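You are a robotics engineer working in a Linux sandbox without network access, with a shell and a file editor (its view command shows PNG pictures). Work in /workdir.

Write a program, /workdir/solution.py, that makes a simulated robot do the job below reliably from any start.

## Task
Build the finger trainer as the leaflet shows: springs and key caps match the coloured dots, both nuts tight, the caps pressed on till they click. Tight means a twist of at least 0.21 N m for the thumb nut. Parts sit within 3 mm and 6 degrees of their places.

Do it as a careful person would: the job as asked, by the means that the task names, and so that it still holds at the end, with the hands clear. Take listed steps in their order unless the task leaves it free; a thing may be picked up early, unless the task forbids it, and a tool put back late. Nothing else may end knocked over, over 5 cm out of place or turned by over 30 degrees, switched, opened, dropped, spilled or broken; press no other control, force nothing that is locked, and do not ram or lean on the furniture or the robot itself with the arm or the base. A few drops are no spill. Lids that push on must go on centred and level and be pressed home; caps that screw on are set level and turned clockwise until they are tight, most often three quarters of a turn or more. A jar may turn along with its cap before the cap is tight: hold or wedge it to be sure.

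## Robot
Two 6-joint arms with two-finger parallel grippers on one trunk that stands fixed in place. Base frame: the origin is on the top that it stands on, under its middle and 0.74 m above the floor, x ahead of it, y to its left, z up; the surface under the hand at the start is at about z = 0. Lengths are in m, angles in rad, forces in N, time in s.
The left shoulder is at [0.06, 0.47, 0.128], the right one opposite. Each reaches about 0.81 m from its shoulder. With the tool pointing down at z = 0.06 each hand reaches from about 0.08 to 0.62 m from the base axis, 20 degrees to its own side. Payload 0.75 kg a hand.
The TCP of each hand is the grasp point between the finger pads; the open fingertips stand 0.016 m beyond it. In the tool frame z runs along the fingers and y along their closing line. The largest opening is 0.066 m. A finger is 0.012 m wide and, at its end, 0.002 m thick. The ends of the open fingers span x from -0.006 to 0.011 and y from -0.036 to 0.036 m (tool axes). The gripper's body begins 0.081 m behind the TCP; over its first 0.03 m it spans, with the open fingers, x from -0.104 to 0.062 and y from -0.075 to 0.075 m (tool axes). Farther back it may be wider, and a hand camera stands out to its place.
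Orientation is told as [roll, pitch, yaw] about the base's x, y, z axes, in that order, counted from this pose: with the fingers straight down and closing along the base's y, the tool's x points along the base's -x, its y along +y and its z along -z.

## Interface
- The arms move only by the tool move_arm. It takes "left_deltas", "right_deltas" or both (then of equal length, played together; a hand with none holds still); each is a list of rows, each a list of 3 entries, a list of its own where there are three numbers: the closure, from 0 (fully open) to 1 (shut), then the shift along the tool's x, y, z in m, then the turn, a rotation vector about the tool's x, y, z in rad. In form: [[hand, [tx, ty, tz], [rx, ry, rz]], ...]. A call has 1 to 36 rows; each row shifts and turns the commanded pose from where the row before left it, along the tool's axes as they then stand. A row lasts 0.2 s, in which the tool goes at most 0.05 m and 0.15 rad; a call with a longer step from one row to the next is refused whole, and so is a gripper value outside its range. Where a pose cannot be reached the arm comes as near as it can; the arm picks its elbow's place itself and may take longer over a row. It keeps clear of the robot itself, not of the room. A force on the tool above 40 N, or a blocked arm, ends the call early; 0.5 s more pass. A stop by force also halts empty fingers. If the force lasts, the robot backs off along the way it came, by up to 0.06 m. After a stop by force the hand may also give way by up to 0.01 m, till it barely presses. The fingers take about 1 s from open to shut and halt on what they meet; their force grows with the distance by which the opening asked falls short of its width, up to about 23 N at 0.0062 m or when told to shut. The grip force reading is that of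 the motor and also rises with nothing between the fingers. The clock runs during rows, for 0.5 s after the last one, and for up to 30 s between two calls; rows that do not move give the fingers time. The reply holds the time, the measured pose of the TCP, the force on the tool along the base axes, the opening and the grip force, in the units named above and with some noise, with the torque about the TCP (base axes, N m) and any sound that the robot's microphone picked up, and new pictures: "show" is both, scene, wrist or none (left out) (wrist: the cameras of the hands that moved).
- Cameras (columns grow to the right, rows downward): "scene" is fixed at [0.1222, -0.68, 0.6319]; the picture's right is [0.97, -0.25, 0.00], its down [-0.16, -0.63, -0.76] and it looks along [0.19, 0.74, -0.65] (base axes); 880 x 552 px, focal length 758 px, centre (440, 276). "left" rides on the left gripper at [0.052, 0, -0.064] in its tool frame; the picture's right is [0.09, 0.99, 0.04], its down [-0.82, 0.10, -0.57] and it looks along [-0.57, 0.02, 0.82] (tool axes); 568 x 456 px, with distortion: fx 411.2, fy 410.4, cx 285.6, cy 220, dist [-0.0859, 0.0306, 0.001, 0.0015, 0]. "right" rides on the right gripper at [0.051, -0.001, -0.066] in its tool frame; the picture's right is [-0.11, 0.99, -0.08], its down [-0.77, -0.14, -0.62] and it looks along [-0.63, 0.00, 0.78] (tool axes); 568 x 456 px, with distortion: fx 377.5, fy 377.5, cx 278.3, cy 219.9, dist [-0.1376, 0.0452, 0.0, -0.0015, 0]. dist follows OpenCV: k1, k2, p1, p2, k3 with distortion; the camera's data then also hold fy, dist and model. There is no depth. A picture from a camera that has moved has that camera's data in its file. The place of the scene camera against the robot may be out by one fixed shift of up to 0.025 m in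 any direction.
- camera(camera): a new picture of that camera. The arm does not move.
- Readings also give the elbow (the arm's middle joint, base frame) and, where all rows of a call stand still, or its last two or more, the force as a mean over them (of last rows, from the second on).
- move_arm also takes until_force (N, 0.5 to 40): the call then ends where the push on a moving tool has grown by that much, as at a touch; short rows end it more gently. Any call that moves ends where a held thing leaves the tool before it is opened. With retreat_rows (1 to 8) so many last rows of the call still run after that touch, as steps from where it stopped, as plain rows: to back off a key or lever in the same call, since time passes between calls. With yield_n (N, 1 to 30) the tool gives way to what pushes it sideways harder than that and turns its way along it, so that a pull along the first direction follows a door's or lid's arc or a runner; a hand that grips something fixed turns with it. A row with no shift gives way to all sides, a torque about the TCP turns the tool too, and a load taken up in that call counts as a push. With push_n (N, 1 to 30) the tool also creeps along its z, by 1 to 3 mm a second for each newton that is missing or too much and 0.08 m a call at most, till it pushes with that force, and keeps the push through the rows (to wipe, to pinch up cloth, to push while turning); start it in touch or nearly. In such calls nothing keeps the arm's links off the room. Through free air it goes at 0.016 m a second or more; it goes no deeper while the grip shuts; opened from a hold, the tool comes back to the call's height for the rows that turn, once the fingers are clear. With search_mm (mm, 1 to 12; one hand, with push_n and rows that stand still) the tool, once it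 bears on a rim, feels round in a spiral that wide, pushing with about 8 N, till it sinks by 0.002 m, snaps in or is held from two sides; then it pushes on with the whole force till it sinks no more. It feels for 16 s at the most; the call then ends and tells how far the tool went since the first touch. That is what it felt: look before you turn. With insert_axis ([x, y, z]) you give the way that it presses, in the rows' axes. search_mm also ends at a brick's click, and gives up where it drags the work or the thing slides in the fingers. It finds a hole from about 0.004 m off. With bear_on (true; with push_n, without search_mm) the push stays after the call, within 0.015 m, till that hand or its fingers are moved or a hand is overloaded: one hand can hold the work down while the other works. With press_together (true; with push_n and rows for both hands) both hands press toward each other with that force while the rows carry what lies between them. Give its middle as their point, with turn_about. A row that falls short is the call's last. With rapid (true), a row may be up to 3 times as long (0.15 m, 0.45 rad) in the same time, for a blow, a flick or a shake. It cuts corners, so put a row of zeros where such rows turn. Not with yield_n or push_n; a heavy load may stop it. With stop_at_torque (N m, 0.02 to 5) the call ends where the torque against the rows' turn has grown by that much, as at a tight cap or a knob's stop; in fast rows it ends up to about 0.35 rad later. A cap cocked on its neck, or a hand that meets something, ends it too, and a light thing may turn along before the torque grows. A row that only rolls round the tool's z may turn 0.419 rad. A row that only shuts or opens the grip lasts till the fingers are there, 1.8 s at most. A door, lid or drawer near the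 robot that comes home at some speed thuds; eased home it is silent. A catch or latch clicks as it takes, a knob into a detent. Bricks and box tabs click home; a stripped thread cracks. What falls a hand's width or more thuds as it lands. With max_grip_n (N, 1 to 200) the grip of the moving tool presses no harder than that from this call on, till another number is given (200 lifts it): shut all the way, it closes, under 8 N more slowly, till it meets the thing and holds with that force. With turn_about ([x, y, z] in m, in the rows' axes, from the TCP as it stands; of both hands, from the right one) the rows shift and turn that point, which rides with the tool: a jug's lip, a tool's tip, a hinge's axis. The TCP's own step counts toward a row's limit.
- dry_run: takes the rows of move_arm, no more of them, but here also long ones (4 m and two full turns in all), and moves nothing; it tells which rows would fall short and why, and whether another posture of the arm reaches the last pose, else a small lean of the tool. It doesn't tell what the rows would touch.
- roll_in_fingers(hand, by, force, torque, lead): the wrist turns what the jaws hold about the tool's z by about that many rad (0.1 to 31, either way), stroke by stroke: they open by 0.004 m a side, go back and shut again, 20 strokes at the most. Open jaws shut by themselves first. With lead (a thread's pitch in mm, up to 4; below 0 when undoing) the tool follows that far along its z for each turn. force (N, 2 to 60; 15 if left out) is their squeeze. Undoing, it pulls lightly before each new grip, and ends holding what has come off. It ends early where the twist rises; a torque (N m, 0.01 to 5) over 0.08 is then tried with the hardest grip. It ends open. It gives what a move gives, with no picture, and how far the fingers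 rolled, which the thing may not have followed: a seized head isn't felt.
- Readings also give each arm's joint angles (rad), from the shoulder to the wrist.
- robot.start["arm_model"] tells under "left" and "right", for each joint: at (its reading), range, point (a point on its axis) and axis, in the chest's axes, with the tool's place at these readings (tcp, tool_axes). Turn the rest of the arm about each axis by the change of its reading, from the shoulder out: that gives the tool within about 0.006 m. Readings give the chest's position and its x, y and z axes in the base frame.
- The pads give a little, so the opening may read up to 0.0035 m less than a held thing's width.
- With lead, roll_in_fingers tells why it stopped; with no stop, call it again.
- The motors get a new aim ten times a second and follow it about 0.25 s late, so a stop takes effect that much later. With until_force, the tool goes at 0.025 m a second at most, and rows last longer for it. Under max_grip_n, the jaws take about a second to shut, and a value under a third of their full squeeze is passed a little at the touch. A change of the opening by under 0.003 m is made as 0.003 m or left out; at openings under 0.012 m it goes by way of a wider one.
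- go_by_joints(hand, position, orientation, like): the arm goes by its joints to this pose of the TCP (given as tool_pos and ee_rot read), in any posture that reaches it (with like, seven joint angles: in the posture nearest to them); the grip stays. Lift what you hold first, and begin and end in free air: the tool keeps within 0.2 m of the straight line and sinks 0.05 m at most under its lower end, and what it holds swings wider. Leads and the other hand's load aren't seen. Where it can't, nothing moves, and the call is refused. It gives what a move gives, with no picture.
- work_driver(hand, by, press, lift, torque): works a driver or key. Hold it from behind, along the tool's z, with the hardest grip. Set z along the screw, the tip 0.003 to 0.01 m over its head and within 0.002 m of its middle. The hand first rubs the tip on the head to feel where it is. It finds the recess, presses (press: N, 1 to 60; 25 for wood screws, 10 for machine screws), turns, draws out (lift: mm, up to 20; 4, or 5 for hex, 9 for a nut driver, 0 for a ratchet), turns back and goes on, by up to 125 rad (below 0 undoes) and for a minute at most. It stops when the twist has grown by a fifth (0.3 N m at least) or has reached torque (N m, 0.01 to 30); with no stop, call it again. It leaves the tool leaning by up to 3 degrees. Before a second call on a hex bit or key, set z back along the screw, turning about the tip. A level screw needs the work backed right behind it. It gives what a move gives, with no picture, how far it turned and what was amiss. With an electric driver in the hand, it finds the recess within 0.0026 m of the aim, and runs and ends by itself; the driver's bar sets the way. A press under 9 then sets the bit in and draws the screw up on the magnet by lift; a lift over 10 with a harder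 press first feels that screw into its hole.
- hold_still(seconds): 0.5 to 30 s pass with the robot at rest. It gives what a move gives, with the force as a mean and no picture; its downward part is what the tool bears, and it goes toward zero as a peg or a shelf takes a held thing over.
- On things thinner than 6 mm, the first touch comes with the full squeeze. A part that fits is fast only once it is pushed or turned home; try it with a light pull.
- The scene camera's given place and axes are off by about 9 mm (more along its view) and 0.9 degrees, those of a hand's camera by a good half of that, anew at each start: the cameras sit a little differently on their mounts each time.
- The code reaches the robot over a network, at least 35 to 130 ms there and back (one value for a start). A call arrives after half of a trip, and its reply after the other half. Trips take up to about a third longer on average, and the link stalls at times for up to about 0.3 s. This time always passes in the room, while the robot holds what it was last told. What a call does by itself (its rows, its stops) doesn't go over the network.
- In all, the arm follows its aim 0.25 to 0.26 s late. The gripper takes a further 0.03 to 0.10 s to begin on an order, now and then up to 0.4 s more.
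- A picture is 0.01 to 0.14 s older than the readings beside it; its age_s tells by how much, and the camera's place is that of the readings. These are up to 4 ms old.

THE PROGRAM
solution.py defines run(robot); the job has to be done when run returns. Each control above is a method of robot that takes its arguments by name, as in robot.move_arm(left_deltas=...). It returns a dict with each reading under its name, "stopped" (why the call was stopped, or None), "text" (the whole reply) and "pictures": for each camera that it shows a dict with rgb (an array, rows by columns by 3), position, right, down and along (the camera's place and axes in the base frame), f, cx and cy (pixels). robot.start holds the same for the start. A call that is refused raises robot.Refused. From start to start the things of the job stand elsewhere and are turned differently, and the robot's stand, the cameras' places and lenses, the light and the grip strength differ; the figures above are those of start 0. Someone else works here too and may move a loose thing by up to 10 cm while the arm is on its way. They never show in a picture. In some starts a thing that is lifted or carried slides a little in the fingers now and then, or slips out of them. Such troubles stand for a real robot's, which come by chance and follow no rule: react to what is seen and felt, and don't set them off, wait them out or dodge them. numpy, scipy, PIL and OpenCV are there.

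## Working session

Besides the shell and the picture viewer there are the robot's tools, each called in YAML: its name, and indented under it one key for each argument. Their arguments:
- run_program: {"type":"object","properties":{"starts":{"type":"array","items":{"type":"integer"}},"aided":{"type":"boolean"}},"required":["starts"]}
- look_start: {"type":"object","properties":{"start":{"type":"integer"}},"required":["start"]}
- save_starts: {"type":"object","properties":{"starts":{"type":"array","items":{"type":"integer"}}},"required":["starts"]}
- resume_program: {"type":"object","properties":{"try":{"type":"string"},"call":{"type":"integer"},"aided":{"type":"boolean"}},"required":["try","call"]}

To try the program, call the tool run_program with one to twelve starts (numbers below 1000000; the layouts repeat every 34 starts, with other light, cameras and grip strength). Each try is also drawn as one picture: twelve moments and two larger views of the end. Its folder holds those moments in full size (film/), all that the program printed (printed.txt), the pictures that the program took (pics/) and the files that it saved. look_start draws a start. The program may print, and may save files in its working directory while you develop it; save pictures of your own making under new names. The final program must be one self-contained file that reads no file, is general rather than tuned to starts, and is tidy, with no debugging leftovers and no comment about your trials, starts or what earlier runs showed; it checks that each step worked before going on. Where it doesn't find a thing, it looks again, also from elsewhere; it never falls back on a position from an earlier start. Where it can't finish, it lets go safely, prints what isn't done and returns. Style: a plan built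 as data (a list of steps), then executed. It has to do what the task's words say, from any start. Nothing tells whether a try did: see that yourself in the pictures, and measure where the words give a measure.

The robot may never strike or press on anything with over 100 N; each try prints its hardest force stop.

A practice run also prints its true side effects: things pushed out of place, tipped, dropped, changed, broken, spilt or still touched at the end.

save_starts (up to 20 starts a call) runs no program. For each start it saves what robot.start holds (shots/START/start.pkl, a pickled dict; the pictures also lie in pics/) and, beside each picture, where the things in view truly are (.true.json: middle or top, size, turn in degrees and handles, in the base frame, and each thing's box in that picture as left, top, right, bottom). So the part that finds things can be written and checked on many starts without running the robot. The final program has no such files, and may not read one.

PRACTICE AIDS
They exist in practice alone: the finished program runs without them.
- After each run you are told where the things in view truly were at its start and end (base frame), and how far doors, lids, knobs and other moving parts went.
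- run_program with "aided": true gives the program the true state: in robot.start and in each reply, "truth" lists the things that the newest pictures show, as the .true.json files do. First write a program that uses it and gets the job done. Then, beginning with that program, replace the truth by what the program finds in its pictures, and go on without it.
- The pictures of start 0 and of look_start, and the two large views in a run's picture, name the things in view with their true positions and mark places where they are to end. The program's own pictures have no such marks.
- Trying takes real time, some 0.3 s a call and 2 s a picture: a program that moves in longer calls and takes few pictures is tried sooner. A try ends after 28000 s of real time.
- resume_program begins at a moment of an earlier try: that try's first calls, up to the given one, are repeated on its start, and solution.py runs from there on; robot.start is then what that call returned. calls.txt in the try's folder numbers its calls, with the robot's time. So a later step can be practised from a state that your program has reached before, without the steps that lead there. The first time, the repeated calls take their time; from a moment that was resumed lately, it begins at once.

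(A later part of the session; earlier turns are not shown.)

View /workdir/view/a.png

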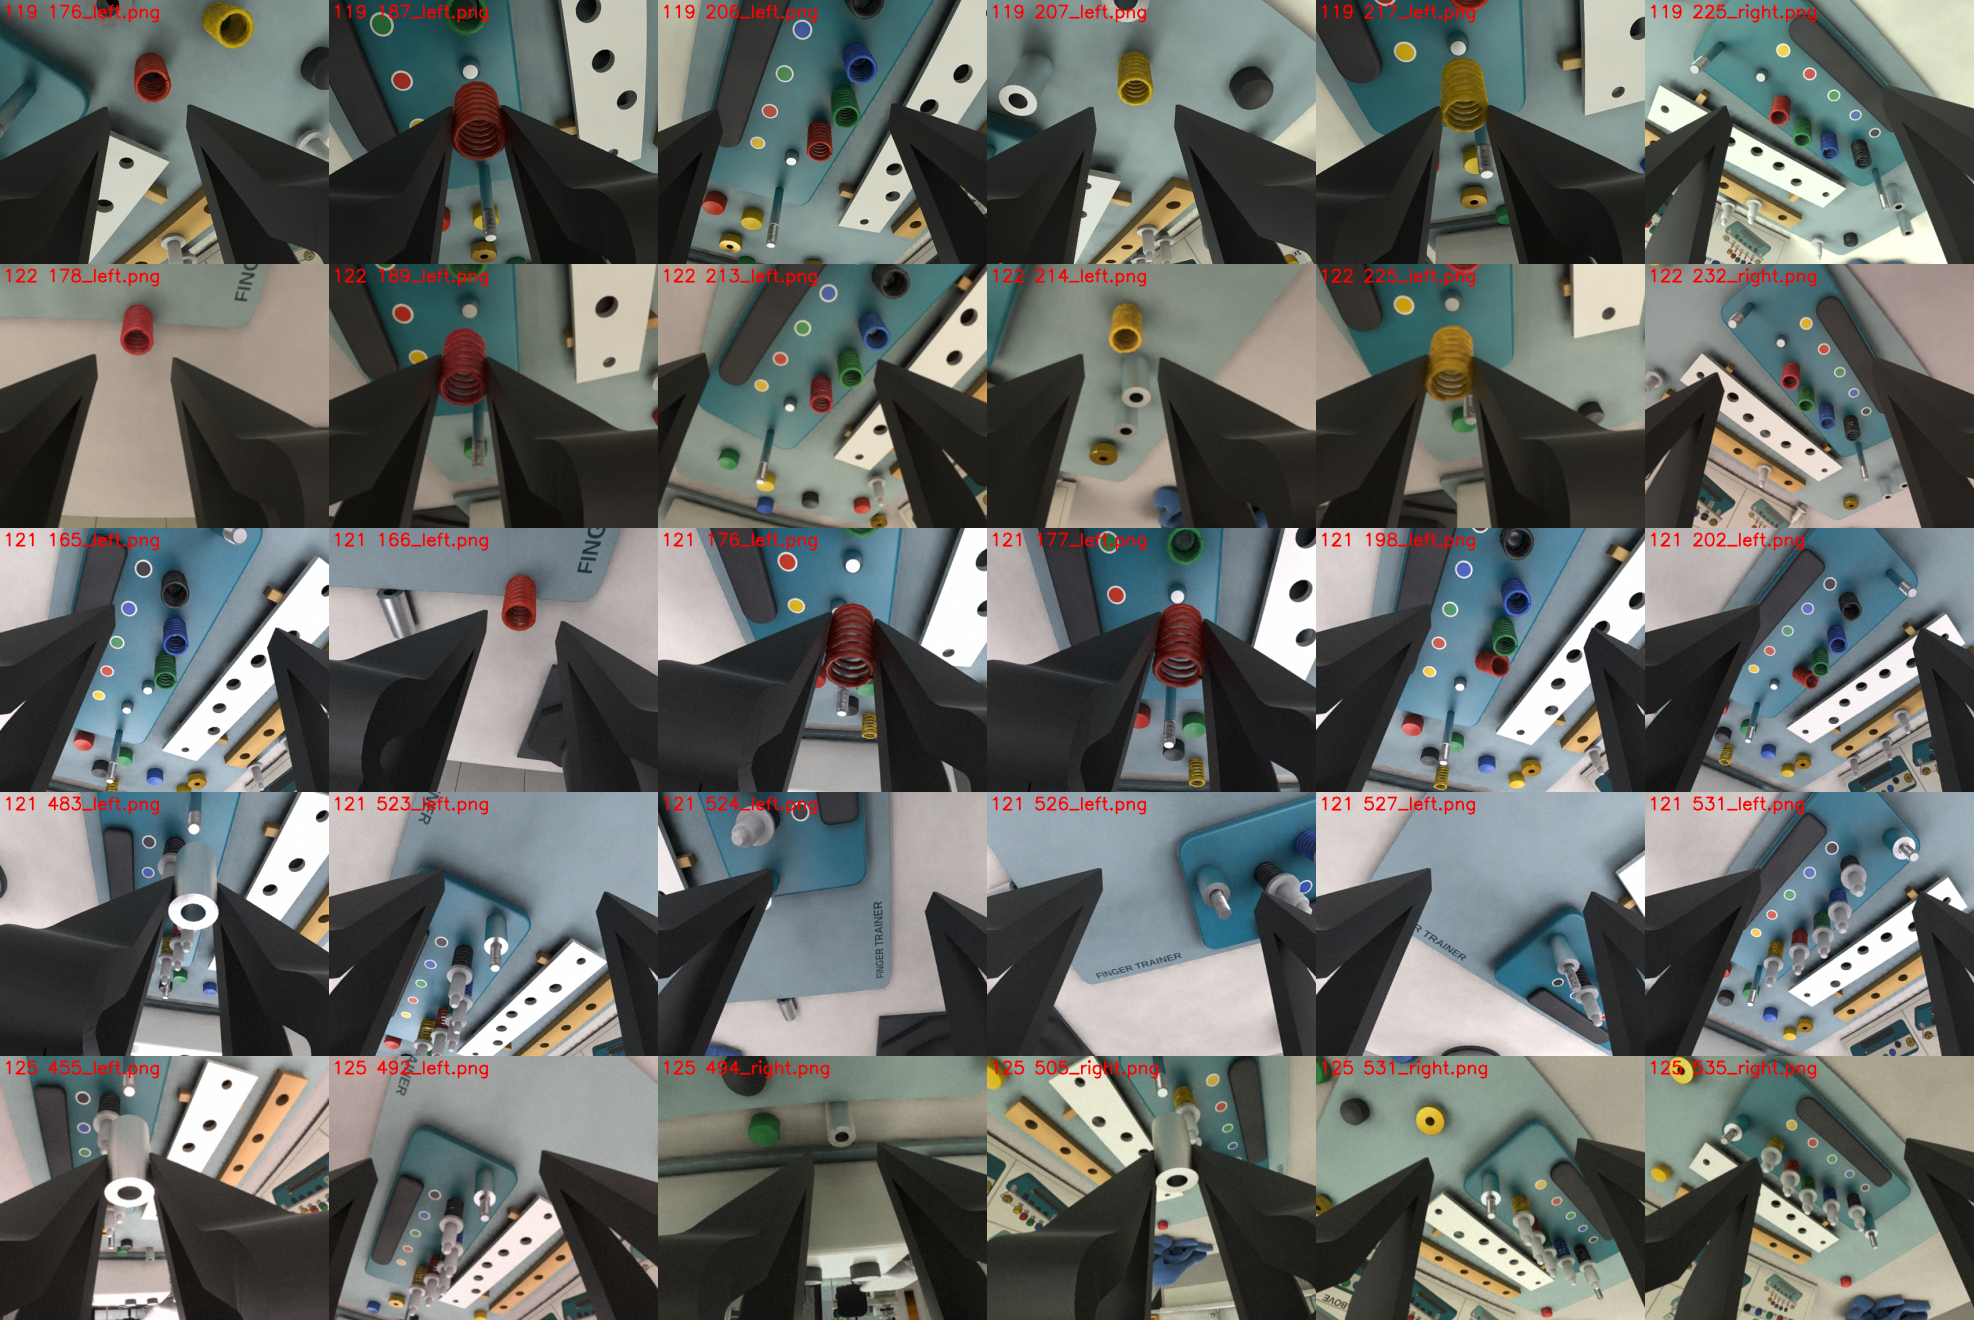

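View /workdir/view/b.png

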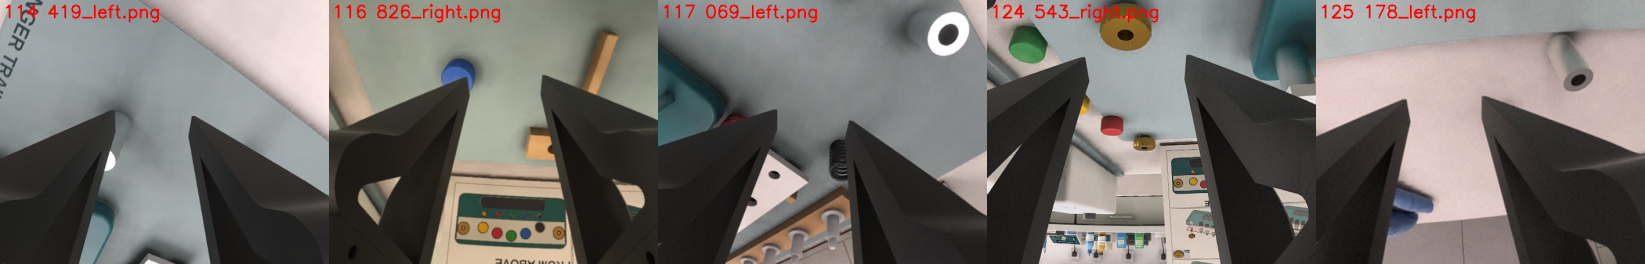

